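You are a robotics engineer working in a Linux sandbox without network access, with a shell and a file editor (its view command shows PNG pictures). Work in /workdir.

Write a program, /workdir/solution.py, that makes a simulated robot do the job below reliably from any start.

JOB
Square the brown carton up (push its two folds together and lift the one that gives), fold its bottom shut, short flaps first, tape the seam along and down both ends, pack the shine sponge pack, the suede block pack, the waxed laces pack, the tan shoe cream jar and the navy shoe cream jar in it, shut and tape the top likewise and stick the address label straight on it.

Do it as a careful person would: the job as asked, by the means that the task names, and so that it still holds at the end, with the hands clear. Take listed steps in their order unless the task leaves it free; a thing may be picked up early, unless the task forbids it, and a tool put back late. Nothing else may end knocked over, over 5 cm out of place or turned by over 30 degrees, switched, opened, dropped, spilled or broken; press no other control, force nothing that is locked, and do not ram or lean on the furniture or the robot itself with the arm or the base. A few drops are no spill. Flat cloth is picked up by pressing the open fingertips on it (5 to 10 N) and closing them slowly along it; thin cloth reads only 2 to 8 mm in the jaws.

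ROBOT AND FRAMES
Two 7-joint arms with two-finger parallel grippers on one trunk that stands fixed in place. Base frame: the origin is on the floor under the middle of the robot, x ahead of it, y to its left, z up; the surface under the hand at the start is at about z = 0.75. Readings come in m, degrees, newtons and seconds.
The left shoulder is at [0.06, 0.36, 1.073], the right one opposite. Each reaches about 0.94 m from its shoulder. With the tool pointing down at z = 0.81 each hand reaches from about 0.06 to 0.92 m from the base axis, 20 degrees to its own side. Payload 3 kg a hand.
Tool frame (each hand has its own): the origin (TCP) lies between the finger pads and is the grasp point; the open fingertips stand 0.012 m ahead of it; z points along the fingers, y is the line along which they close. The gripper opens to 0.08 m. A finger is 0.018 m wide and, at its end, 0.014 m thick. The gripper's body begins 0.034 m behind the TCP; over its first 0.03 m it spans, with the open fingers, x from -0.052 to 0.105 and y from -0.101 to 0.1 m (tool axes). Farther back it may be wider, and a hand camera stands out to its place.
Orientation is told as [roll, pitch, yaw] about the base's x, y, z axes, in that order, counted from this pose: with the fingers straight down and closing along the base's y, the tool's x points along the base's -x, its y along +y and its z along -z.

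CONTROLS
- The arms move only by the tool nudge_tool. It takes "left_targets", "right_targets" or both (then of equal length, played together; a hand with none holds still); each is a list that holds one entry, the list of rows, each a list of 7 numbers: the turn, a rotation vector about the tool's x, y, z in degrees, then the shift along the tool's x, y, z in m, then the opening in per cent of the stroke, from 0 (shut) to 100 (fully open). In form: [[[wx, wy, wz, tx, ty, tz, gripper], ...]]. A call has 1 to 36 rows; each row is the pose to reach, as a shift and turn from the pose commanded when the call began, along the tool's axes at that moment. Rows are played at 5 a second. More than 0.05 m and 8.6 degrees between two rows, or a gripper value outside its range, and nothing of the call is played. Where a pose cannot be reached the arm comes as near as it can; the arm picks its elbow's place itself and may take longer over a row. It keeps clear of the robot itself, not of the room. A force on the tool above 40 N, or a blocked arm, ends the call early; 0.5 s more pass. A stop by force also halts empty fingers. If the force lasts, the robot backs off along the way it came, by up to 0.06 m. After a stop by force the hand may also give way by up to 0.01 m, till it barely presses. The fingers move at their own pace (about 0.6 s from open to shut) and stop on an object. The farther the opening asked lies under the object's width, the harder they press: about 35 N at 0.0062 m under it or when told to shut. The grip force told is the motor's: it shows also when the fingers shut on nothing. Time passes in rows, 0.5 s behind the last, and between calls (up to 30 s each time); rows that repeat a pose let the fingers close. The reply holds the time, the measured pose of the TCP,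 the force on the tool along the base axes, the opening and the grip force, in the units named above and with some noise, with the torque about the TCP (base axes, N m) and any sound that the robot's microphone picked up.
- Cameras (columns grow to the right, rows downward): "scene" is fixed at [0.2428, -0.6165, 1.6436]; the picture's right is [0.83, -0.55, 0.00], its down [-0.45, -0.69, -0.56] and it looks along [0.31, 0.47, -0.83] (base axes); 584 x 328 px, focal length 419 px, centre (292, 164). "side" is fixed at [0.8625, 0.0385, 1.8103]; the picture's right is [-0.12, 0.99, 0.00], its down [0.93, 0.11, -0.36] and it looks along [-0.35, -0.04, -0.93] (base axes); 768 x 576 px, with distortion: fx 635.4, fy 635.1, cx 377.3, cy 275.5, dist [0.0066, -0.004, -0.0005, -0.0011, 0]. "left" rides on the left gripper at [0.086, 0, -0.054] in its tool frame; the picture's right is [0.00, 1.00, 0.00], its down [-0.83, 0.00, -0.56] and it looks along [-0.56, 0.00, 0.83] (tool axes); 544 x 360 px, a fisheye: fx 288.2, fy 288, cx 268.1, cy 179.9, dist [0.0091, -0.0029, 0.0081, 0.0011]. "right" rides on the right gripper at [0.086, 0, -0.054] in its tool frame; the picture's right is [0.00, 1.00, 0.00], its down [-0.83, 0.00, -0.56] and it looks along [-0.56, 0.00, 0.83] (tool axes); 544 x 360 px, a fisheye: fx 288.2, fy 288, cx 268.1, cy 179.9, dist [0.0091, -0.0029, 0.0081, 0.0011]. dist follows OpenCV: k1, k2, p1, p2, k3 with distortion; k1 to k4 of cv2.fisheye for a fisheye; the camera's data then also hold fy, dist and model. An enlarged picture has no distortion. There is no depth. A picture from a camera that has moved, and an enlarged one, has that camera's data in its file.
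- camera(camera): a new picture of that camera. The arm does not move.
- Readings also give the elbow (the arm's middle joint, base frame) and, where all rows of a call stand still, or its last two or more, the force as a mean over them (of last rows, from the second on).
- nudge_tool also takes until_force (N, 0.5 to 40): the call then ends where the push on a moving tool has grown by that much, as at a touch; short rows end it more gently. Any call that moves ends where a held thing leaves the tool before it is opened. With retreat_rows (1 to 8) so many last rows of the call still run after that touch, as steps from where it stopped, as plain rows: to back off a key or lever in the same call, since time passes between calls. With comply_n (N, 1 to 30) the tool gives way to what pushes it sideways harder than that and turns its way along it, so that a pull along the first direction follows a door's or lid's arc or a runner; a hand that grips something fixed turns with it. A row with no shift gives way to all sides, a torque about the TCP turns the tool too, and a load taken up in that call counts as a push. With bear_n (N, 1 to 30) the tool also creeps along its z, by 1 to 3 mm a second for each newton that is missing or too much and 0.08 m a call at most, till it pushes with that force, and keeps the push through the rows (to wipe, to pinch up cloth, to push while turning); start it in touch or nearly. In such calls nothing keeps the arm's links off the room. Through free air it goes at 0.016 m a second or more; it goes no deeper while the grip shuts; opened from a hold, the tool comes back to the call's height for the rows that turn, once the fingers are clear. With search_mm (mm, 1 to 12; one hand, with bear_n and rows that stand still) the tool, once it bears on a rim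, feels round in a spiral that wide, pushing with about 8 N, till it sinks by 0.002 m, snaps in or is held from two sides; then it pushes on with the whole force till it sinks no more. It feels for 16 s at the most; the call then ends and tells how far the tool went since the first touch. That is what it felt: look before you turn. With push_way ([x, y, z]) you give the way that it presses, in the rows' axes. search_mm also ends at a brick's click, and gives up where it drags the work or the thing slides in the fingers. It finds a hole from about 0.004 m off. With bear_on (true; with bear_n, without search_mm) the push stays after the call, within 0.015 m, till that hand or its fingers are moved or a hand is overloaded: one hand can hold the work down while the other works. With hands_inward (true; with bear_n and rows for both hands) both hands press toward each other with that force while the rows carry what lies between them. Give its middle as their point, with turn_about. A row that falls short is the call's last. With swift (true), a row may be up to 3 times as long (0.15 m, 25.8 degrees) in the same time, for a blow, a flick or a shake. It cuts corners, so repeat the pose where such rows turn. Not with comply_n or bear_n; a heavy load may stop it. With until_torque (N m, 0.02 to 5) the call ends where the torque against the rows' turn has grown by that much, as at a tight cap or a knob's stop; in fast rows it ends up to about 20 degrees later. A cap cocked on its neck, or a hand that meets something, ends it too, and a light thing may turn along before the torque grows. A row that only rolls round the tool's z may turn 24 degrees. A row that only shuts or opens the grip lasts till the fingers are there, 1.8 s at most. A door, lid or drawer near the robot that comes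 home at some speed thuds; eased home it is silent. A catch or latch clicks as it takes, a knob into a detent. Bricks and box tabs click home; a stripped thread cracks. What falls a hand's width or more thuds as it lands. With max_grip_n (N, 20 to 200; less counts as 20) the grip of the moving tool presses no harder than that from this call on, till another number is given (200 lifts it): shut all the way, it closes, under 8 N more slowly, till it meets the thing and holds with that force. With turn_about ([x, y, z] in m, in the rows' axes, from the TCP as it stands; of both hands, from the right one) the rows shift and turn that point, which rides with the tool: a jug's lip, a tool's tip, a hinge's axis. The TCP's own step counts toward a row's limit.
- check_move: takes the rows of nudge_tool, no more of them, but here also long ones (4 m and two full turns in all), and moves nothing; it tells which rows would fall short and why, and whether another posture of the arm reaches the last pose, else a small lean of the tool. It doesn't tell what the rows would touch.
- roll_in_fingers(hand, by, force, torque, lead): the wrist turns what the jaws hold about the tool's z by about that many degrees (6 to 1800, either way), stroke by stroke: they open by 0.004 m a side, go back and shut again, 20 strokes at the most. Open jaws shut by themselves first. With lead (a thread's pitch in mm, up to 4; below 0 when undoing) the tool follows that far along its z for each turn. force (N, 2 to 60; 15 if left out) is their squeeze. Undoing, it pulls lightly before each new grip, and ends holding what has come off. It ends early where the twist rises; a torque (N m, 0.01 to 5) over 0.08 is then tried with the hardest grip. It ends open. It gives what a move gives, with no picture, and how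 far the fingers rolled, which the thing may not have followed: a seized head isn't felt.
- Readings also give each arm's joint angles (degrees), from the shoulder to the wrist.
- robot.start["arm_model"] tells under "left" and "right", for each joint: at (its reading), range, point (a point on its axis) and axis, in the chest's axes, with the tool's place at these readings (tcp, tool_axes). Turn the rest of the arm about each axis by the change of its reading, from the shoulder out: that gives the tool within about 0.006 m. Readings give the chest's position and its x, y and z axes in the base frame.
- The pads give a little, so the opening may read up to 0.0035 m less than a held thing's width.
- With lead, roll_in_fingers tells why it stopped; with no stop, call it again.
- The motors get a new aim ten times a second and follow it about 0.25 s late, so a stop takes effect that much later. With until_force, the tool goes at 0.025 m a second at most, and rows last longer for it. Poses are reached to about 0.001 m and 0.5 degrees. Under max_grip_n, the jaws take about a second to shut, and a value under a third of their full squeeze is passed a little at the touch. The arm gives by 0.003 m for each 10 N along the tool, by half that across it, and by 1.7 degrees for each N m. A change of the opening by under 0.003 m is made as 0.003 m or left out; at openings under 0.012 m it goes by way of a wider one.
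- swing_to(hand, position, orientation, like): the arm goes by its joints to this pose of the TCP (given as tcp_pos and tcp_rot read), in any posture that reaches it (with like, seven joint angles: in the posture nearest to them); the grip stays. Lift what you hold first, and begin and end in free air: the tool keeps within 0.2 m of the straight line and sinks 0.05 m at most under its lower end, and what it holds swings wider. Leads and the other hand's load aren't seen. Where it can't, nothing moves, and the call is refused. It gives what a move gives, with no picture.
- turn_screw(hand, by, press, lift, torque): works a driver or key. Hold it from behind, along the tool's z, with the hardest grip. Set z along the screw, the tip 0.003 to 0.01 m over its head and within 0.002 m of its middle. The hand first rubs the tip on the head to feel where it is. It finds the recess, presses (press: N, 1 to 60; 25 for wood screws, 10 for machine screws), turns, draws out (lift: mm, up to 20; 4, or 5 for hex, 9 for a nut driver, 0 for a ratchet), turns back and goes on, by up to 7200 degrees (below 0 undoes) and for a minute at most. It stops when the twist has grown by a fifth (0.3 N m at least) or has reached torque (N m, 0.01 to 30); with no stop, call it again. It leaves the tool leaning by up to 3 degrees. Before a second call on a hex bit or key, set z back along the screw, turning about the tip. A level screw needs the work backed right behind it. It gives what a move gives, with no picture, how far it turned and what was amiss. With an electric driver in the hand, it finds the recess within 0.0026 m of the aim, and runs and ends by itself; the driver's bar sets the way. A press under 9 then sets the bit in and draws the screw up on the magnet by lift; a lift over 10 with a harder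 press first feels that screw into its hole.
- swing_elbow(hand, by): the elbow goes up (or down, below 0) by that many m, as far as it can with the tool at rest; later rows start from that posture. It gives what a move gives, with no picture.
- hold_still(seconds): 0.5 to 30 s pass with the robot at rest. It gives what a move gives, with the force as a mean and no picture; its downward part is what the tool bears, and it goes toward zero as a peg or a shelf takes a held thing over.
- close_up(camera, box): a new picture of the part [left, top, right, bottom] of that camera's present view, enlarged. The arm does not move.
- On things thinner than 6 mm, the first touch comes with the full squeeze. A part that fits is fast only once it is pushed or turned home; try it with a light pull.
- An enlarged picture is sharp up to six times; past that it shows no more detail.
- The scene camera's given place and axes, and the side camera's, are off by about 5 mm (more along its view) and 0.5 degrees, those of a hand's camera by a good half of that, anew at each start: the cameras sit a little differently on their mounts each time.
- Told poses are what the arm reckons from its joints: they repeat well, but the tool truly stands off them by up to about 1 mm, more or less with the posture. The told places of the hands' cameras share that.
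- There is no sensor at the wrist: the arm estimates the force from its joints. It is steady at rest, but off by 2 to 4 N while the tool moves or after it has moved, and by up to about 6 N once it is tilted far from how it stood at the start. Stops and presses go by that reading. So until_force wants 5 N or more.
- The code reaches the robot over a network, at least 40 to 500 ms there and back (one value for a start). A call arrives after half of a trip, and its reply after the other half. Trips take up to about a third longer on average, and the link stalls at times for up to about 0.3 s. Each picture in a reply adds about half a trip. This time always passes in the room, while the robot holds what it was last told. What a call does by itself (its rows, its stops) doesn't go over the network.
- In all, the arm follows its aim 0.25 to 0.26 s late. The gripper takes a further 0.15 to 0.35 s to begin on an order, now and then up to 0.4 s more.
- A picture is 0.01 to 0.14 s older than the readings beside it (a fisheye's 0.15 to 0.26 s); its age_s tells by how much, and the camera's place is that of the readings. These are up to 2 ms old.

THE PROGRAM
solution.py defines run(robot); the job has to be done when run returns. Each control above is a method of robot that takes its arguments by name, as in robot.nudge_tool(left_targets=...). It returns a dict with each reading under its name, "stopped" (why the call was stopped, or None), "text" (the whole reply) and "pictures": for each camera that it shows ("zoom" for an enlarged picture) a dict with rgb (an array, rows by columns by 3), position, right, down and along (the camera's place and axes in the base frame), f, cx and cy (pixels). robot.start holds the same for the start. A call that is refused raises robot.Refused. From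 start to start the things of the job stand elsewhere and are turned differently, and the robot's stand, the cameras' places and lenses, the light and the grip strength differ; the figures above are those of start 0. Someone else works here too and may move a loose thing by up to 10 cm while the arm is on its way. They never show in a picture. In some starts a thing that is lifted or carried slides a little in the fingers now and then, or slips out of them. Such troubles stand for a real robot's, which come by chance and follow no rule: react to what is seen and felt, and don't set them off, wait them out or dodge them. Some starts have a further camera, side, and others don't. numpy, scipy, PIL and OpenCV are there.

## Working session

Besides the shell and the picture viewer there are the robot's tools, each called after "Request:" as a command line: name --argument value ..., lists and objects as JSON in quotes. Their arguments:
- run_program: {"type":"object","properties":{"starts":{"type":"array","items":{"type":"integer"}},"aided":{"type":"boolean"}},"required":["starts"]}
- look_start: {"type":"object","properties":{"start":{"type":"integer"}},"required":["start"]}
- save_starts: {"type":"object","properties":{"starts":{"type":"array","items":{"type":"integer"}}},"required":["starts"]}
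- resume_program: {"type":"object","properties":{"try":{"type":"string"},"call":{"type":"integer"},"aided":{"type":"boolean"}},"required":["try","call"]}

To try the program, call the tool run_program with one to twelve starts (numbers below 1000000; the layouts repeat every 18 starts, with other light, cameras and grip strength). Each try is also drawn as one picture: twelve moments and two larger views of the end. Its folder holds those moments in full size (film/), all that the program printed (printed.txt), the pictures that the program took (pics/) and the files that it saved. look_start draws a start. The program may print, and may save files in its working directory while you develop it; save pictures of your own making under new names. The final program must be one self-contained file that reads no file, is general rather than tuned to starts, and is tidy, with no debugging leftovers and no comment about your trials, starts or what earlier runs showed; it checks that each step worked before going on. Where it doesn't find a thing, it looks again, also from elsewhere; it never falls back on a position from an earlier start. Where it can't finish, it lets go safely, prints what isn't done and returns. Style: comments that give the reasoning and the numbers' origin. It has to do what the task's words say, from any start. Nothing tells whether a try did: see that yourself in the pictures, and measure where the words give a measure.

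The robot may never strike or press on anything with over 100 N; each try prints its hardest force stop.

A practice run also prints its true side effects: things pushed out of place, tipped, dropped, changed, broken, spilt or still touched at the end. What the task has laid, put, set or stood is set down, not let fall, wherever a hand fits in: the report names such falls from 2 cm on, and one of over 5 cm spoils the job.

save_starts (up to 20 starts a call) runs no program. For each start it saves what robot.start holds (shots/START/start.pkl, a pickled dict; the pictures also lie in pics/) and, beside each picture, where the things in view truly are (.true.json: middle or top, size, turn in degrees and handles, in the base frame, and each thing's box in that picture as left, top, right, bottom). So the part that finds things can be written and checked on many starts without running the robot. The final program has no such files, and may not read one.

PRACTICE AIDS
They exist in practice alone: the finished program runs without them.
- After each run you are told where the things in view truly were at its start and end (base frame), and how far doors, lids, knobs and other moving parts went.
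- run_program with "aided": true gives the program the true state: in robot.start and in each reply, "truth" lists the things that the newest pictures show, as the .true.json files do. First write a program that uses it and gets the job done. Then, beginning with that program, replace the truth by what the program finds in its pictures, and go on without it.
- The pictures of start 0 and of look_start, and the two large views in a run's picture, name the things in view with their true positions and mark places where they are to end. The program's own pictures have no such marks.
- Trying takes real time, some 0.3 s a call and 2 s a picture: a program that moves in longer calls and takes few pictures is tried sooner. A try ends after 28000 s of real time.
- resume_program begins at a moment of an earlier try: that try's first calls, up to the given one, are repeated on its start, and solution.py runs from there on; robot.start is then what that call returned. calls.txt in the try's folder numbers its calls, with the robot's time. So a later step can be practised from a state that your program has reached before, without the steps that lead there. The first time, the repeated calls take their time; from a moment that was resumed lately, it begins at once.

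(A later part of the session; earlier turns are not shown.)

Request:
run_program --starts '[37,52,32,40,23,48]' --aided true

```text
start 37: the program ran to its end; ended at 208 s after 109 calls; force stops 1, the hardest at 40 N; side effects: carton left bottom is still touched; carton right bottom is still touched; picture: runs/058_start37/film.png
truly, at the start (base frame, m): brown carton middle [0.641, -0.054, 0.752], turned -88.0 degrees; shine sponge pack middle [0.649, 0.208, 0.777], turned -94.0 degrees; brown carton inside top [0.597, -0.055, 0.838], turned -88.0 degrees; suede block pack middle [0.645, 0.313, 0.772], turned 2.0 degrees; waxed laces pack middle [0.543, 0.167, 0.77], turned -1.0 degrees; tan shoe cream jar middle [0.526, 0.325, 0.779], turned -91.0 degrees; navy shoe cream jar middle [0.524, 0.245, 0.779], turned -91.0 degrees; address label middle [0.597, -0.584, 0.834], turned -90.0 degrees; brown carton back wall middle [0.647, -0.224, 0.762], turned to 178.0 degrees (shut 90.0, open 0.0); brown carton back bottom flap middle [0.553, -0.227, 0.762], turned to 0.0 degrees (shut 90.0, open 0.0); brown carton back top flap middle [0.74, -0.221, 0.762], turned to 0.0 degrees (shut 90.0, open 0.0); red tape gun middle [0.672, -0.427, 0.788], turned 0.0 degrees; order board middle [0.592, 0.249, 0.754], turned -91.0 degrees; brown carton front bottom flap middle [0.547, -0.057, 0.752], turned to 0.0 degrees (shut 90.0, open 0.0); brown carton left wall middle [0.64, -0.019, 0.759], turned to 2.0 degrees (shut 90.0, open 0.0); brown carton front top flap middle [0.735, -0.051, 0.752], turned to 0.0 degrees (shut 90.0, open 0.0)
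truly, at the end (base frame, m): brown carton middle [0.524, -0.112, 0.886], turned -40.0 degrees; shine sponge pack middle [0.649, 0.208, 0.777], turned -94.0 degrees; brown carton inside top [0.58, -0.046, 0.931], turned -40.0 degrees; suede block pack middle [0.645, 0.313, 0.772], turned 2.0 degrees; waxed laces pack middle [0.543, 0.167, 0.77], turned -1.0 degrees; tan shoe cream jar middle [0.526, 0.325, 0.779], turned -91.0 degrees; navy shoe cream jar middle [0.524, 0.245, 0.779], turned -91.0 degrees; address label middle [0.597, -0.584, 0.834], turned -90.0 degrees; brown carton left bottom flap middle [0.487, 0.033, 0.976], turned to -0.2 degrees (shut 90.0, open 0.0); brown carton right bottom flap middle [0.673, -0.124, 0.976], turned to 0.4 degrees (shut 90.0, open 0.0); brown carton right wall middle [0.673, -0.124, 0.886], turned to 90.1 degrees (shut 90.0, open 0.0); brown carton left wall middle [0.487, 0.033, 0.886], turned to 90.1 degrees (shut 90.0, open 0.0); brown carton right top flap middle [0.673, -0.125, 0.797], turned to -0.1 degrees (shut 90.0, open 0.0); brown carton left top flap middle [0.487, 0.034, 0.797], turned to -0.6 degrees (shut 90.0, open 0.0); brown carton back bottom flap middle [0.636, 0.021, 0.98], turned to -0.3 degrees (shut 90.0, open 0.0); brown carton front bottom flap middle [0.524, -0.112, 0.98], turned to 0.0 degrees (shut 90.0, open 0.0)
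truly, parts that move: brown carton back wall turns from 90 (shut) to 0 (open) degrees: 178 at the start, 45 to 178 on the way, 89.8 at the end; brown carton back bottom flap turns from 90 (shut) to 0 (open) degrees: 0 at the start, -3.3 to 1.2 on the way, -0.3 at the end; brown carton back top flap turns from 90 (shut) to 0 (open) degrees: 0 at the start, 0 to 0.5 on the way, 0.5 at the end; brown carton front bottom flap turns from 90 (shut) to 0 (open) degrees: 0 at the start, 0 to 0 on the way, 0 at the end; brown carton left wall turns from 90 (shut) to 0 (open) degrees: 2 at the start, 2 to 135 on the way, 90.1 at the end; brown carton front top flap turns from 90 (shut) to 0 (open) degrees: 0 at the start, 0 to 1.4 on the way, 1.4 at the end; brown carton left bottom flap turns from 90 (shut) to 0 (open) degrees: 0 at the start, -0.5 to 0.3 on the way, -0.2 at the end; brown carton left top flap turns from 90 (shut) to 0 (open) degrees: 0 at the start, -0.6 to 0.3 on the way, -0.6 at the end
ABORT a move did not get through (stopped in row 4 (right hand): the force on the tool passed its limit at 40 N (the readings are from after the stop); the commanded pose is now the measured one)

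start 52: the program ran to its end; ended at 437 s after 227 calls; force stops 0; side effects: none; picture: runs/058_start52/film.png
truly, at the start (base frame, m): brown carton middle [0.678, -0.051, 0.752], turned -93.0 degrees; shine sponge pack middle [0.762, 0.186, 0.777], turned -89.0 degrees; brown carton inside top [0.633, -0.048, 0.838], turned -93.0 degrees; suede block pack middle [0.749, 0.29, 0.772], turned 7.0 degrees; waxed laces pack middle [0.66, 0.135, 0.77], turned 4.0 degrees; tan shoe cream jar middle [0.629, 0.291, 0.779], turned -86.0 degrees; navy shoe cream jar middle [0.635, 0.211, 0.779], turned -86.0 degrees; address label middle [0.724, -0.565, 0.834], turned -93.0 degrees; brown carton back bottom flap middle [0.574, -0.215, 0.762], turned to 0.0 degrees (shut 90.0, open 0.0); brown carton back wall middle [0.668, -0.221, 0.762], turned to 178.0 degrees (shut 90.0, open 0.0); brown carton back top flap middle [0.762, -0.226, 0.762], turned to 0.0 degrees (shut 90.0, open 0.0); brown carton front bottom flap middle [0.584, -0.046, 0.752], turned to 0.0 degrees (shut 90.0, open 0.0); order board middle [0.702, 0.221, 0.754], turned -86.0 degrees; brown carton left bottom flap middle [0.59, -0.011, 0.759], turned to 0.0 degrees (shut 90.0, open 0.0); red tape gun middle [0.805, -0.411, 0.788], turned -3.0 degrees; brown carton left wall middle [0.68, -0.016, 0.759], turned to 2.0 degrees (shut 90.0, open 0.0)
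truly, at the end (base frame, m): brown carton middle [0.741, -0.105, 0.802], turned -90.0 degrees; shine sponge pack middle [0.762, 0.186, 0.777], turned -89.0 degrees; brown carton inside top [0.654, -0.105, 0.758], turned -90.0 degrees; suede block pack middle [0.749, 0.29, 0.772], turned 7.0 degrees; waxed laces pack middle [0.684, 0.153, 0.77], turned 8.0 degrees; tan shoe cream jar middle [0.629, 0.291, 0.779], turned -86.0 degrees; navy shoe cream jar middle [0.635, 0.211, 0.779], turned -86.0 degrees; address label middle [0.724, -0.565, 0.834], turned -93.0 degrees; brown carton back top flap middle [0.568, -0.106, 0.896], turned to 0.7 degrees (shut 90.0, open 0.0); brown carton front top flap middle [0.74, -0.105, 0.896], turned to 0.9 degrees (shut 90.0, open 0.0); brown carton left top flap middle [0.654, 0.017, 0.892], turned to -0.7 degrees (shut 90.0, open 0.0); brown carton right top flap middle [0.653, -0.227, 0.892], turned to 0.1 degrees (shut 90.0, open 0.0); brown carton back wall middle [0.567, -0.106, 0.802], turned to 90.6 degrees (shut 90.0, open 0.0); brown carton left wall middle [0.654, 0.016, 0.802], turned to 89.4 degrees (shut 90.0, open 0.0); brown carton right wall middle [0.653, -0.227, 0.802], turned to 89.4 degrees (shut 90.0, open 0.0); brown carton back bottom flap middle [0.61, -0.106, 0.752], turned to 90.1 degrees (shut 90.0, open 0.0)
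truly, parts that move: brown carton back bottom flap turns from 90 (shut) to 0 (open) degrees: 0 at the start, -3.3 to 90.3 on the way, 90.1 at the end; brown carton back wall turns from 90 (shut) to 0 (open) degrees: 178 at the start, 45 to 178 on the way, 90.6 at the end; brown carton back top flap turns from 90 (shut) to 0 (open) degrees: 0 at the start, -0.3 to 1 on the way, 0.7 at the end; brown carton front bottom flap turns from 90 (shut) to 0 (open) degrees: 0 at the start, 0 to 90.3 on the way, 90.2 at the end; brown carton left bottom flap turns from 90 (shut) to 0 (open) degrees: 0 at the start, -0.1 to 151.5 on the way, 89.9 at the end; brown carton left wall turns from 90 (shut) to 0 (open) degrees: 2 at the start, 2 to 135 on the way, 89.4 at the end; brown carton left top flap turns from 90 (shut) to 0 (open) degrees: 0 at the start, -0.8 to 0.3 on the way, -0.7 at the end; brown carton front top flap turns from 90 (shut) to 0 (open) degrees: 0 at the start, 0 to 1.5 on the way, 0.9 at the end
ABORT a move did not get through (it fell short)

start 32: the program ran to its end; ended at 426 s after 227 calls; force stops 0; side effects: none; picture: runs/058_start32/film.png
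truly, at the start (base frame, m): brown carton middle [0.738, 0.008, 0.752], turned -96.0 degrees; shine sponge pack middle [0.755, 0.224, 0.777], turned -94.0 degrees; brown carton inside top [0.694, 0.013, 0.838], turned -96.0 degrees; suede block pack middle [0.752, 0.329, 0.772], turned 2.0 degrees; waxed laces pack middle [0.65, 0.183, 0.77], turned -1.0 degrees; tan shoe cream jar middle [0.632, 0.341, 0.779], turned -91.0 degrees; navy shoe cream jar middle [0.631, 0.261, 0.779], turned -91.0 degrees; address label middle [0.683, -0.507, 0.834], turned -91.0 degrees; brown carton right bottom flap middle [0.627, -0.186, 0.755], turned to -0.0 degrees (shut 90.0, open 0.0); brown carton back bottom flap middle [0.627, -0.15, 0.762], turned to 0.0 degrees (shut 90.0, open 0.0); brown carton right wall middle [0.716, -0.196, 0.755], turned to 2.0 degrees (shut 90.0, open 0.0); brown carton back wall middle [0.72, -0.161, 0.762], turned to 178.0 degrees (shut 90.0, open 0.0); red tape gun middle [0.758, -0.35, 0.788], turned -1.0 degrees; order board middle [0.698, 0.265, 0.754], turned -91.0 degrees; brown carton back top flap middle [0.813, -0.171, 0.762], turned to 0.0 degrees (shut 90.0, open 0.0); tape gun board middle [0.758, -0.435, 0.754], turned -91.0 degrees
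truly, at the end (base frame, m): brown carton middle [0.707, -0.059, 0.802], turned -90.0 degrees; shine sponge pack middle [0.755, 0.224, 0.777], turned -94.0 degrees; suede block pack middle [0.752, 0.329, 0.772], turned 2.0 degrees; waxed laces pack middle [0.65, 0.183, 0.77], turned -1.0 degrees; tan shoe cream jar middle [0.632, 0.341, 0.779], turned -91.0 degrees; navy shoe cream jar middle [0.631, 0.261, 0.779], turned -91.0 degrees; address label middle [0.683, -0.507, 0.834], turned -91.0 degrees; brown carton front top flap middle [0.706, -0.059, 0.896], turned to 0.7 degrees (shut 90.0, open 0.0); brown carton back top flap middle [0.534, -0.059, 0.896], turned to 0.7 degrees (shut 90.0, open 0.0); brown carton right top flap middle [0.619, -0.18, 0.892], turned to 0.5 degrees (shut 90.0, open 0.0); brown carton left top flap middle [0.62, 0.063, 0.892], turned to -0.5 degrees (shut 90.0, open 0.0); brown carton back wall middle [0.533, -0.059, 0.802], turned to 90.3 degrees (shut 90.0, open 0.0); brown carton left wall middle [0.62, 0.063, 0.802], turned to 89.7 degrees (shut 90.0, open 0.0); brown carton right wall middle [0.619, -0.181, 0.802], turned to 89.7 degrees (shut 90.0, open 0.0); brown carton front bottom flap middle [0.664, -0.059, 0.752], turned to 90.2 degrees (shut 90.0, open 0.0); brown carton back bottom flap middle [0.576, -0.059, 0.752], turned to 90.1 degrees (shut 90.0, open 0.0)
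truly, parts that move: brown carton right bottom flap turns from 90 (shut) to 0 (open) degrees: -0 at the start, -0.1 to 150.4 on the way, 89.9 at the end; brown carton back bottom flap turns from 90 (shut) to 0 (open) degrees: 0 at the start, -3.2 to 90.3 on the way, 90.1 at the end; brown carton right wall turns from 90 (shut) to 0 (open) degrees: 2 at the start, 2 to 135 on the way, 89.7 at the end; brown carton back wall turns from 90 (shut) to 0 (open) degrees: 178 at the start, 45 to 178 on the way, 90.3 at the end; brown carton back top flap turns from 90 (shut) to 0 (open) degrees: 0 at the start, 0 to 1.5 on the way, 0.7 at the end; brown carton left bottom flap turns from 90 (shut) to 0 (open) degrees: 0 at the start, -0.3 to 149.7 on the way, 89.9 at the end; brown carton front bottom flap turns from 90 (shut) to 0 (open) degrees: 0 at the start, 0 to 90.3 on the way, 90.2 at the end; brown carton left wall turns from 90 (shut) to 0 (open) degrees: 2 at the start, 2 to 135 on the way, 89.7 at the end
ABORT a move did not get through (it fell short)

start 40: the program ran to its end; ended at 464 s after 226 calls; force stops 0; side effects: none; picture: runs/058_start40/film.png
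truly, at the start (base frame, m): brown carton middle [0.486, 0.069, 0.752], turned -67.0 degrees; shine sponge pack middle [0.566, 0.33, 0.777], turned -93.0 degrees; brown carton inside top [0.445, 0.052, 0.838], turned -67.0 degrees; suede block pack middle [0.56, 0.435, 0.772], turned 3.0 degrees; waxed laces pack middle [0.461, 0.287, 0.77], turned 0.0 degrees; tan shoe cream jar middle [0.44, 0.445, 0.779], turned -90.0 degrees; navy shoe cream jar middle [0.44, 0.365, 0.779], turned -90.0 degrees; address label middle [0.505, -0.476, 0.834], turned -84.0 degrees; order board middle [0.508, 0.37, 0.754], turned -90.0 degrees; black polish dauber middle [0.712, 0.43, 0.764], turned 10.0 degrees; white-bristled dauber middle [0.713, 0.49, 0.764], turned 5.0 degrees; canvas white lid middle [0.7, 0.31, 0.764], turned -105.0 degrees; canvas white tin middle [0.7, 0.31, 0.758], turned -105.0 degrees; brown carton back wall middle [0.552, -0.087, 0.762], turned to 178.0 degrees (shut 90.0, open 0.0); brown carton back top flap middle [0.638, -0.051, 0.762], turned to 0.0 degrees (shut 90.0, open 0.0); black polish lid middle [0.71, 0.21, 0.764], turned -80.0 degrees
truly, at the end (base frame, m): brown carton middle [0.669, 0.018, 0.802], turned -91.0 degrees; shine sponge pack middle [0.566, 0.33, 0.777], turned -93.0 degrees; suede block pack middle [0.56, 0.435, 0.772], turned 3.0 degrees; waxed laces pack middle [0.461, 0.287, 0.77], turned 0.0 degrees; tan shoe cream jar middle [0.44, 0.445, 0.779], turned -90.0 degrees; navy shoe cream jar middle [0.44, 0.365, 0.779], turned -90.0 degrees; address label middle [0.505, -0.476, 0.834], turned -84.0 degrees; brown carton front top flap middle [0.668, 0.018, 0.896], turned to 0.8 degrees (shut 90.0, open 0.0); brown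 carton back top flap middle [0.496, 0.017, 0.896], turned to 1.3 degrees (shut 90.0, open 0.0); brown carton left top flap middle [0.584, 0.14, 0.892], turned to -0.3 degrees (shut 90.0, open 0.0); brown carton right top flap middle [0.58, -0.104, 0.892], turned to -0.0 degrees (shut 90.0, open 0.0); brown carton back wall middle [0.495, 0.018, 0.802], turned to 91.0 degrees (shut 90.0, open 0.0); brown carton left wall middle [0.584, 0.139, 0.802], turned to 89.0 degrees (shut 90.0, open 0.0); brown carton right wall middle [0.58, -0.104, 0.802], turned to 89.0 degrees (shut 90.0, open 0.0); brown carton front bottom flap middle [0.626, 0.018, 0.752], turned to 90.2 degrees (shut 90.0, open 0.0); brown carton back bottom flap middle [0.538, 0.017, 0.752], turned to 90.1 degrees (shut 90.0, open 0.0)
truly, parts that move: brown carton back wall turns from 90 (shut) to 0 (open) degrees: 178 at the start, 45 to 178 on the way, 91 at the end; brown carton back top flap turns from 90 (shut) to 0 (open) degrees: 0 at the start, -0.1 to 1.3 on the way, 1.3 at the end; brown carton left top flap turns from 90 (shut) to 0 (open) degrees: 0 at the start, -1 to 0.3 on the way, -0.3 at the end; brown carton left wall turns from 90 (shut) to 0 (open) degrees: 2 at the start, 2 to 135 on the way, 89 at the end; brown carton front top flap turns from 90 (shut) to 0 (open) degrees: 0 at the start, 0 to 1.3 on the way, 0.8 at the end; brown carton left bottom flap turns from 90 (shut) to 0 (open) degrees: 0 at the start, -0.1 to 150.1 on the way, 89.9 at the end; brown carton back bottom flap turns from 90 (shut) to 0 (open) degrees: 0 at the start, -3.4 to 90.3 on the way, 90.1 at the end; brown carton right bottom flap turns from 90 (shut) to 0 (open) degrees: -0 at the start, -0.2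 to 150.3 on the way, 89.9 at the end
ABORT a move did not get through (it fell short)

start 23: the program ran to its end; ended at 437 s after 227 calls; force stops 0; side effects: none; picture: runs/058_start23/film.png
truly, at the start (base frame, m): brown carton middle [0.538, 0.111, 0.752], turned -91.0 degrees; shine sponge pack middle [0.554, 0.326, 0.777], turned -96.0 degrees; brown carton inside top [0.494, 0.112, 0.838], turned -91.0 degrees; suede block pack middle [0.555, 0.431, 0.772], turned 0.0 degrees; waxed laces pack middle [0.447, 0.289, 0.77], turned -3.0 degrees; tan shoe cream jar middle [0.436, 0.448, 0.779], turned -93.0 degrees; navy shoe cream jar middle [0.431, 0.368, 0.779], turned -93.0 degrees; address label middle [0.507, -0.399, 0.834], turned -88.0 degrees; brown carton back bottom flap middle [0.441, -0.057, 0.762], turned to 0.0 degrees (shut 90.0, open 0.0); brown carton back wall middle [0.534, -0.059, 0.762], turned to 178.0 degrees (shut 90.0, open 0.0); brown carton right bottom flap middle [0.444, -0.092, 0.755], turned to -0.0 degrees (shut 90.0, open 0.0); brown carton right wall middle [0.534, -0.094, 0.755], turned to 2.0 degrees (shut 90.0, open 0.0); order board middle [0.499, 0.369, 0.754], turned -93.0 degrees; brown carton back top flap middle [0.628, -0.061, 0.762], turned to 0.0 degrees (shut 90.0, open 0.0); red tape gun middle [0.576, -0.24, 0.788], turned 2.0 degrees; brown carton front bottom flap middle [0.444, 0.113, 0.752], turned to 0.0 degrees (shut 90.0, open 0.0)
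truly, at the end (base frame, m): brown carton middle [0.669, 0.046, 0.802], turned -91.0 degrees; shine sponge pack middle [0.554, 0.327, 0.777], turned -96.0 degrees; brown carton inside top [0.582, 0.047, 0.758], turned -91.0 degrees; suede block pack middle [0.555, 0.432, 0.772], turned 0.0 degrees; waxed laces pack middle [0.447, 0.29, 0.77], turned -3.0 degrees; tan shoe cream jar middle [0.436, 0.449, 0.779], turned -93.0 degrees; navy shoe cream jar middle [0.431, 0.369, 0.779], turned -93.0 degrees; address label middle [0.507, -0.399, 0.834], turned -88.0 degrees; brown carton front top flap middle [0.668, 0.046, 0.896], turned to 0.8 degrees (shut 90.0, open 0.0); brown carton back top flap middle [0.496, 0.047, 0.896], turned to 1.3 degrees (shut 90.0, open 0.0); brown carton left top flap middle [0.583, 0.168, 0.892], turned to 0.1 degrees (shut 90.0, open 0.0); brown carton right top flap middle [0.58, -0.075, 0.892], turned to 0.4 degrees (shut 90.0, open 0.0); brown carton back wall middle [0.495, 0.047, 0.802], turned to 90.5 degrees (shut 90.0, open 0.0); brown carton left wall middle [0.583, 0.168, 0.802], turned to 89.5 degrees (shut 90.0, open 0.0); brown carton right wall middle [0.58, -0.075, 0.802], turned to 89.5 degrees (shut 90.0, open 0.0); brown carton back bottom flap middle [0.538, 0.046, 0.752], turned to 90.1 degrees (shut 90.0, open 0.0)
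truly, parts that move: brown carton back bottom flap turns from 90 (shut) to 0 (open) degrees: 0 at the start, -3.3 to 90.3 on the way, 90.1 at the end; brown carton back wall turns from 90 (shut) to 0 (open) degrees: 178 at the start, 45 to 178 on the way, 90.5 at the end; brown carton right bottom flap turns from 90 (shut) to 0 (open) degrees: -0 at the start, -0.3 to 149.8 on the way, 89.9 at the end; brown carton right wall turns from 90 (shut) to 0 (open) degrees: 2 at the start, 2 to 135 on the way, 89.5 at the end; brown carton back top flap turns from 90 (shut) to 0 (open) degrees: 0 at the start, 0 to 1.3 on the way, 1.3 at the end; brown carton front bottom flap turns from 90 (shut) to 0 (open) degrees: 0 at the start, 0 to 90.3 on the way, 90.2 at the end; brown carton left bottom flap turns from 90 (shut) to 0 (open) degrees: 0 at the start, -0.5 to 150.8 on the way, 89.9 at the end; brown carton left wall turns from 90 (shut) to 0 (open) degrees: 2 at the start, 2 to 135 on the way, 89.5 at the end
ABORT a move did not get through (it fell short)

start 48: the program ran to its end; ended at 472 s after 244 calls; force stops 0; side effects: none; picture: runs/058_start48/film.png
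truly, at the start (base frame, m): brown carton middle [0.761, 0.0, 0.752], turned -88.0 degrees; shine sponge pack middle [0.763, 0.236, 0.777], turned -93.0 degrees; brown carton inside top [0.717, -0.002, 0.838], turned -88.0 degrees; suede block pack middle [0.758, 0.341, 0.772], turned 3.0 degrees; waxed laces pack middle [0.658, 0.194, 0.77], turned 0.0 degrees; tan shoe cream jar middle [0.638, 0.352, 0.779], turned -90.0 degrees; navy shoe cream jar middle [0.638, 0.272, 0.779], turned -90.0 degrees; address label middle [0.681, -0.508, 0.834], turned -92.0 degrees; brown carton back bottom flap middle [0.675, -0.174, 0.762], turned to 0.0 degrees (shut 90.0, open 0.0); brown carton front bottom flap middle [0.668, -0.004, 0.752], turned to 0.0 degrees (shut 90.0, open 0.0); brown carton back wall middle [0.769, -0.17, 0.762], turned to 178.0 degrees (shut 90.0, open 0.0); brown carton left bottom flap middle [0.67, 0.031, 0.759], turned to 0.0 degrees (shut 90.0, open 0.0); order board middle [0.705, 0.276, 0.754], turned -90.0 degrees; brown carton left wall middle [0.76, 0.035, 0.759], turned to 2.0 degrees (shut 90.0, open 0.0); brown carton back top flap middle [0.862, -0.166, 0.762], turned to 0.0 degrees (shut 90.0, open 0.0); red tape gun middle [0.759, -0.353, 0.788], turned -2.0 degrees
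truly, at the end (base frame, m): brown carton middle [0.726, -0.051, 0.802], turned -91.0 degrees; shine sponge pack middle [0.761, 0.237, 0.777], turned -94.0 degrees; brown carton inside top [0.639, -0.05, 0.758], turned -91.0 degrees; suede block pack middle [0.757, 0.342, 0.772], turned 2.0 degrees; waxed laces pack middle [0.656, 0.195, 0.77], turned 0.0 degrees; tan shoe cream jar middle [0.638, 0.353, 0.779], turned -90.0 degrees; navy shoe cream jar middle [0.637, 0.273, 0.779], turned -90.0 degrees; address label middle [0.681, -0.508, 0.834], turned -92.0 degrees; brown carton front top flap middle [0.726, -0.051, 0.896], turned to 0.6 degrees (shut 90.0, open 0.0); brown carton back top flap middle [0.553, -0.051, 0.896], turned to 1.1 degrees (shut 90.0, open 0.0); brown carton left top flap middle [0.641, 0.071, 0.892], turned to -0.9 degrees (shut 90.0, open 0.0); brown carton right top flap middle [0.638, -0.173, 0.892], turned to 0.2 degrees (shut 90.0, open 0.0); brown carton back wall middle [0.553, -0.051, 0.802], turned to 90.7 degrees (shut 90.0, open 0.0); brown carton left wall middle [0.641, 0.071, 0.802], turned to 89.3 degrees (shut 90.0, open 0.0); brown carton right wall middle [0.638, -0.173, 0.802], turned to 89.3 degrees (shut 90.0, open 0.0); brown carton front bottom flap middle [0.683, -0.051, 0.752], turned to 90.2 degrees (shut 90.0, open 0.0)
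truly, parts that move: brown carton back bottom flap turns from 90 (shut) to 0 (open) degrees: 0 at the start, -3.2 to 90.3 on the way, 90 at the end; brown carton front bottom flap turns from 90 (shut) to 0 (open) degrees: 0 at the start, 0 to 90.3 on the way, 90.2 at the end; brown carton back wall turns from 90 (shut) to 0 (open) degrees: 178 at the start, 45 to 178 on the way, 90.7 at the end; brown carton left bottom flap turns from 90 (shut) to 0 (open) degrees: 0 at the start, -0.5 to 151 on the way, 89.9 at the end; brown carton left wall turns from 90 (shut) to 0 (open) degrees: 2 at the start, 2 to 135 on the way, 89.3 at the end; brown carton back top flap turns from 90 (shut) to 0 (open) degrees: 0 at the start, 0 to 1.3 on the way, 1.1 at the end; brown carton left top flap turns from 90 (shut) to 0 (open) degrees: 0 at the start, -1 to 0.3 on the way, -0.9 at the end; brown carton front top flap turns from 90 (shut) to 0 (open) degrees: 0 at the start, 0 to 0.9 on the way, 0.6 at the end
ABORT a move did not get through (it fell short)
```

```bash
cd /workdir; for s in 37 52 32 40 23 48; do echo "== $s"; tail -12 runs/058_start$s/log.txt | grep -v truth | cut -c1-420; done
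```

```text
== 37
    r [0.467,-0.189,1.283] [0,-2,52] F [0,0,-1] T [0.1,0.1,-0.0] w 0.0402 q [-84,40,132,108,-29,98,-2] sw 47
[101] squared: C@[0.524,-0.112,0.886] y-40.0 t90; left bot=-0; front bot=0; back bot=-0; right bot=-0; left wall=90; back wall=90
   box [ 0.5797 -0.0452  0.    ] 50.0 90.2 Fz 0.886 off [-0.0003 -0.0002  0.    ]
[102] fs over t=201.4 
    l [0.43,0.081,1.084] [0,0,-130] F [1,1,2] T [0.0,-0.1,0.0] w 0.08 q [-65,44,115,130,-41,76,-61] sw 46
[103] fs over t=204.1 
    r [0.73,-0.17,1.084] [0,0,50] F [0,0,0] T [-0.0,0.1,0.1] w 0.08 q [-28,46,68,77,-42,84,-13] sw 45
[107] BLOCKED t=207.5 stopped in row 4 (right hand): the force on the tool passed its limit at 40 N (the reading
    l [0.43,0.08,0.985] [0,0,-130] F [0,0,1] T [0.2,-0.1,0.1] w 0.08 q [-60,42,101,138,-48,62,-58] sw 43
    r [0.73,-0.171,0.985] [0,0,50] F [0,0,0] T [0.1,0.1,-0.0] w 0.08 q [-30,51,65,85,-47,74,-10] sw 46
ABORT Blocked('a move did not get through (stopped in row 4 (right hand): the force on the tool passed its limit at 40 N (the readings are from after the stop); the commanded pose is now the measured one)')
== 52
   box [ 0.654  -0.1041  0.    ] 0.0 89.4 Fz 0.802 off [-0.0105  0.0017  0.    ]
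[221] sp over t=431.5 
    l [0.546,-0.104,1.059] [0,-35,0] F [-1,1,0] T [-0.1,0.0,0.0] w 0.08 q [-18,52,88,107,-89,77,92] sw 55
[222] sp over t=435.2 
    r [0.768,-0.104,1.048] [0,12,-180] F [-4,0,1] T [-0.1,-0.3,-0.1] w 0.08 q [-24,61,78,75,-68,79,-132] sw 62
MISS left 0.0744 -0.4 ['right hand out of reach, approached as far as the arm can: row 4 (row 4: the arm would meet the other arm; short by 0.016 m and 0.0 degrees)']
MISS right 0.0889 -0.2 ['right hand out of reach, approached as far as the arm can: row 4 (row 4: the arm would meet the other arm; short by 0.016 m and 0.0 degrees)']
[225] BLOCKED t=436.9 
    l [0.59,-0.105,1.002] [0,-35,0] F [-1,0,-1] T [-0.1,-0.3,0.2] w 0.08 q [-14,57,80,103,-95,73,92] sw 57
    r [0.737,-0.104,1.005] [0,12,180] F [0,0,1] T [0.1,-0.0,0.1] w 0.08 q [-30,60,78,87,-69,74,-126] sw 60
ABORT Blocked('a move did not get through (it fell short)')
== 32
   box [ 0.62   -0.0585  0.    ] 0.0 89.7 Fz 0.802 off [-0.0314  0.0002  0.    ]
[221] sp over t=419.1 
    l [0.512,-0.058,1.059] [0,-35,0] F [-1,-1,0] T [0.0,-0.0,-0.1] w 0.0799 q [-30,52,96,119,-90,77,95] sw 56
[222] sp over t=422.7 
    r [0.734,-0.058,1.049] [0,12,-180] F [0,0,0] T [-0.1,0.1,0.1] w 0.0799 q [-22,59,79,79,-67,79,-126] sw 61
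MISS left 0.0747 -0.2 ['right hand out of reach, approached as far as the arm can: row 4 (row 4: the arm would meet the other arm; short by 0.009 m and 0.0 degrees)']
MISS right 0.0822 -0.4 ['right hand out of reach, approached as far as the arm can: row 4 (row 4: the arm would meet the other arm; short by 0.009 m and 0.0 degrees)']
[225] BLOCKED t=425.6 
    l [0.555,-0.059,1.002] [0,-35,0] F [-1,0,0] T [-0.1,-0.2,-0.2] w 0.0799 q [-6,22,53,116,-69,42,91] sw 17
    r [0.698,-0.059,0.999] [0,12,180] F [0,1,1] T [-0.1,0.1,0.2] w 0.0799 q [-28,58,78,92,-69,73,-120] sw 58
ABORT Blocked('a move did not get through (it fell short)')
== 40
   box [0.5821 0.021  0.    ] -1.0 89.0 Fz 0.802 off [0.0021 0.0025 0.    ]
[220] sp over t=457.1 
    l [0.474,0.023,1.059] [0,-35,-1] F [4,0,-2] T [-0.1,0.4,0.1] w 0.08 q [-49,55,108,135,-89,77,95] sw 57
[221] sp over t=461.0 
    r [0.696,0.019,1.049] [0,12,179] F [0,3,-1] T [-0.5,0.0,-0.1] w 0.08 q [-14,57,76,78,-65,79,-120] sw 58
MISS left 0.0663 -0.4 ['left hand out of reach, approached as far as the arm can: row 5 (row 5: the arm would meet the other arm; short by 0.009 m and 0.0 degrees)', 'right hand out of reach, approached as far as the arm can: row 5 (row 5: the arm would meet the other arm; short by 0.012 m and 0.0 degrees)']
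MISS right 0.0699 0.0 ['left hand out of reach, approached as far as the arm can: row 5 (row 5: the arm would meet the other arm; short by 0.009 m and 0.0 degrees)', 'right hand out of reach, approached as far as the arm can: row 5 (row 5: the arm would meet the other arm; short by 0.012 m and 0.0 degrees)']
[224] BLOCKED t=463.2 
    l [0.523,0.022,0.994] [0,-35,-1] F [-2,-1,-1] T [0.1,-0.1,0.2] w 0.08 q [-44,56,94,132,-98,71,96] sw 58
    r [0.653,0.02,0.988] [0,12,179] F [0,1,0] T [-0.0,-0.0,0.0] w 0.08 q [-19,56,75,92,-67,71,-112] sw 55
ABORT Blocked('a move did not get through (it fell short)')
== 23
   box [0.582  0.0483 0.    ] -1.0 89.5 Fz 0.802 off [0.002  0.0012 0.    ]
[221] sp over t=431.1 
    l [0.474,0.05,1.059] [0,-35,-1] F [-2,0,-1] T [-0.0,-0.0,0.0] w 0.0799 q [-55,56,110,139,-89,76,94] sw 58
[222] sp over t=435.0 
    r [0.696,0.046,1.049] [0,12,179] F [-1,0,0] T [-0.2,-0.1,-0.1] w 0.0799 q [-9,58,74,73,-65,80,-120] sw 57
MISS left 0.0593 -0.1 ['right hand out of reach, approached as far as the arm can: row 5 (row 5: the arm would meet the other arm; short by 0.012 m and 0.0 degrees)']
MISS right 0.0693 -0.2 ['right hand out of reach, approached as far as the arm can: row 5 (row 5: the arm would meet the other arm; short by 0.012 m and 0.0 degrees)']
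[225] BLOCKED t=436.9 
    l [0.528,0.049,0.987] [0,-35,-1] F [-1,1,0] T [-0.0,0.1,0.1] w 0.0799 q [-49,56,95,134,-99,69,95] sw 58
    r [0.652,0.047,0.988] [0,12,179] F [0,-1,-2] T [-0.0,-0.2,0.0] w 0.0799 q [-14,57,73,88,-67,72,-111] sw 55
ABORT Blocked('a move did not get through (it fell short)')
== 48
   box [ 0.639  -0.0484  0.    ] -1.0 89.3 Fz 0.802 off [-0.0129  0.0006  0.    ]
[238] sp over t=466.0 
    l [0.531,-0.047,1.059] [0,-35,-1] F [0,0,-3] T [-0.0,-0.3,-0.0] w 0.0799 q [-32,52,95,119,-90,75,92] sw 56
[239] sp over t=469.8 
    r [0.753,-0.05,1.049] [0,12,179] F [-1,0,2] T [-0.1,-0.1,-0.0] w 0.0799 q [-18,61,77,72,-68,80,-128] sw 62
MISS left 0.0909 -0.0 ['left hand out of reach, approached as far as the arm can: row 4 (row 4: the arm would meet the other arm; short by 0.018 m and 0.0 degrees)', 'right hand out of reach, approached as far as the arm can: row 4 (row 4: the arm would meet the other arm; short by 0.009 m and 0.0 degrees)']
MISS right 0.0820 -0.2 ['left hand out of reach, approached as far as the arm can: row 4 (row 4: the arm would meet the other arm; short by 0.018 m and 0.0 degrees)', 'right hand out of reach, approached as far as the arm can: row 4 (row 4: the arm would meet the other arm; short by 0.009 m and 0.0 degrees)']
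[242] BLOCKED t=471.7 
    l [0.564,-0.047,1.016] [0,-35,-1] F [0,0,-1] T [-0.0,0.1,-0.0] w 0.0799 q [-28,55,88,116,-95,72,92] sw 57
    r [0.718,-0.05,0.999] [0,12,179] F [-1,1,1] T [-0.1,-0.2,-0.1] w 0.0799 q [-24,60,76,86,-69,74,-121] sw 59
ABORT Blocked('a move did not get through (it fell short)')
```

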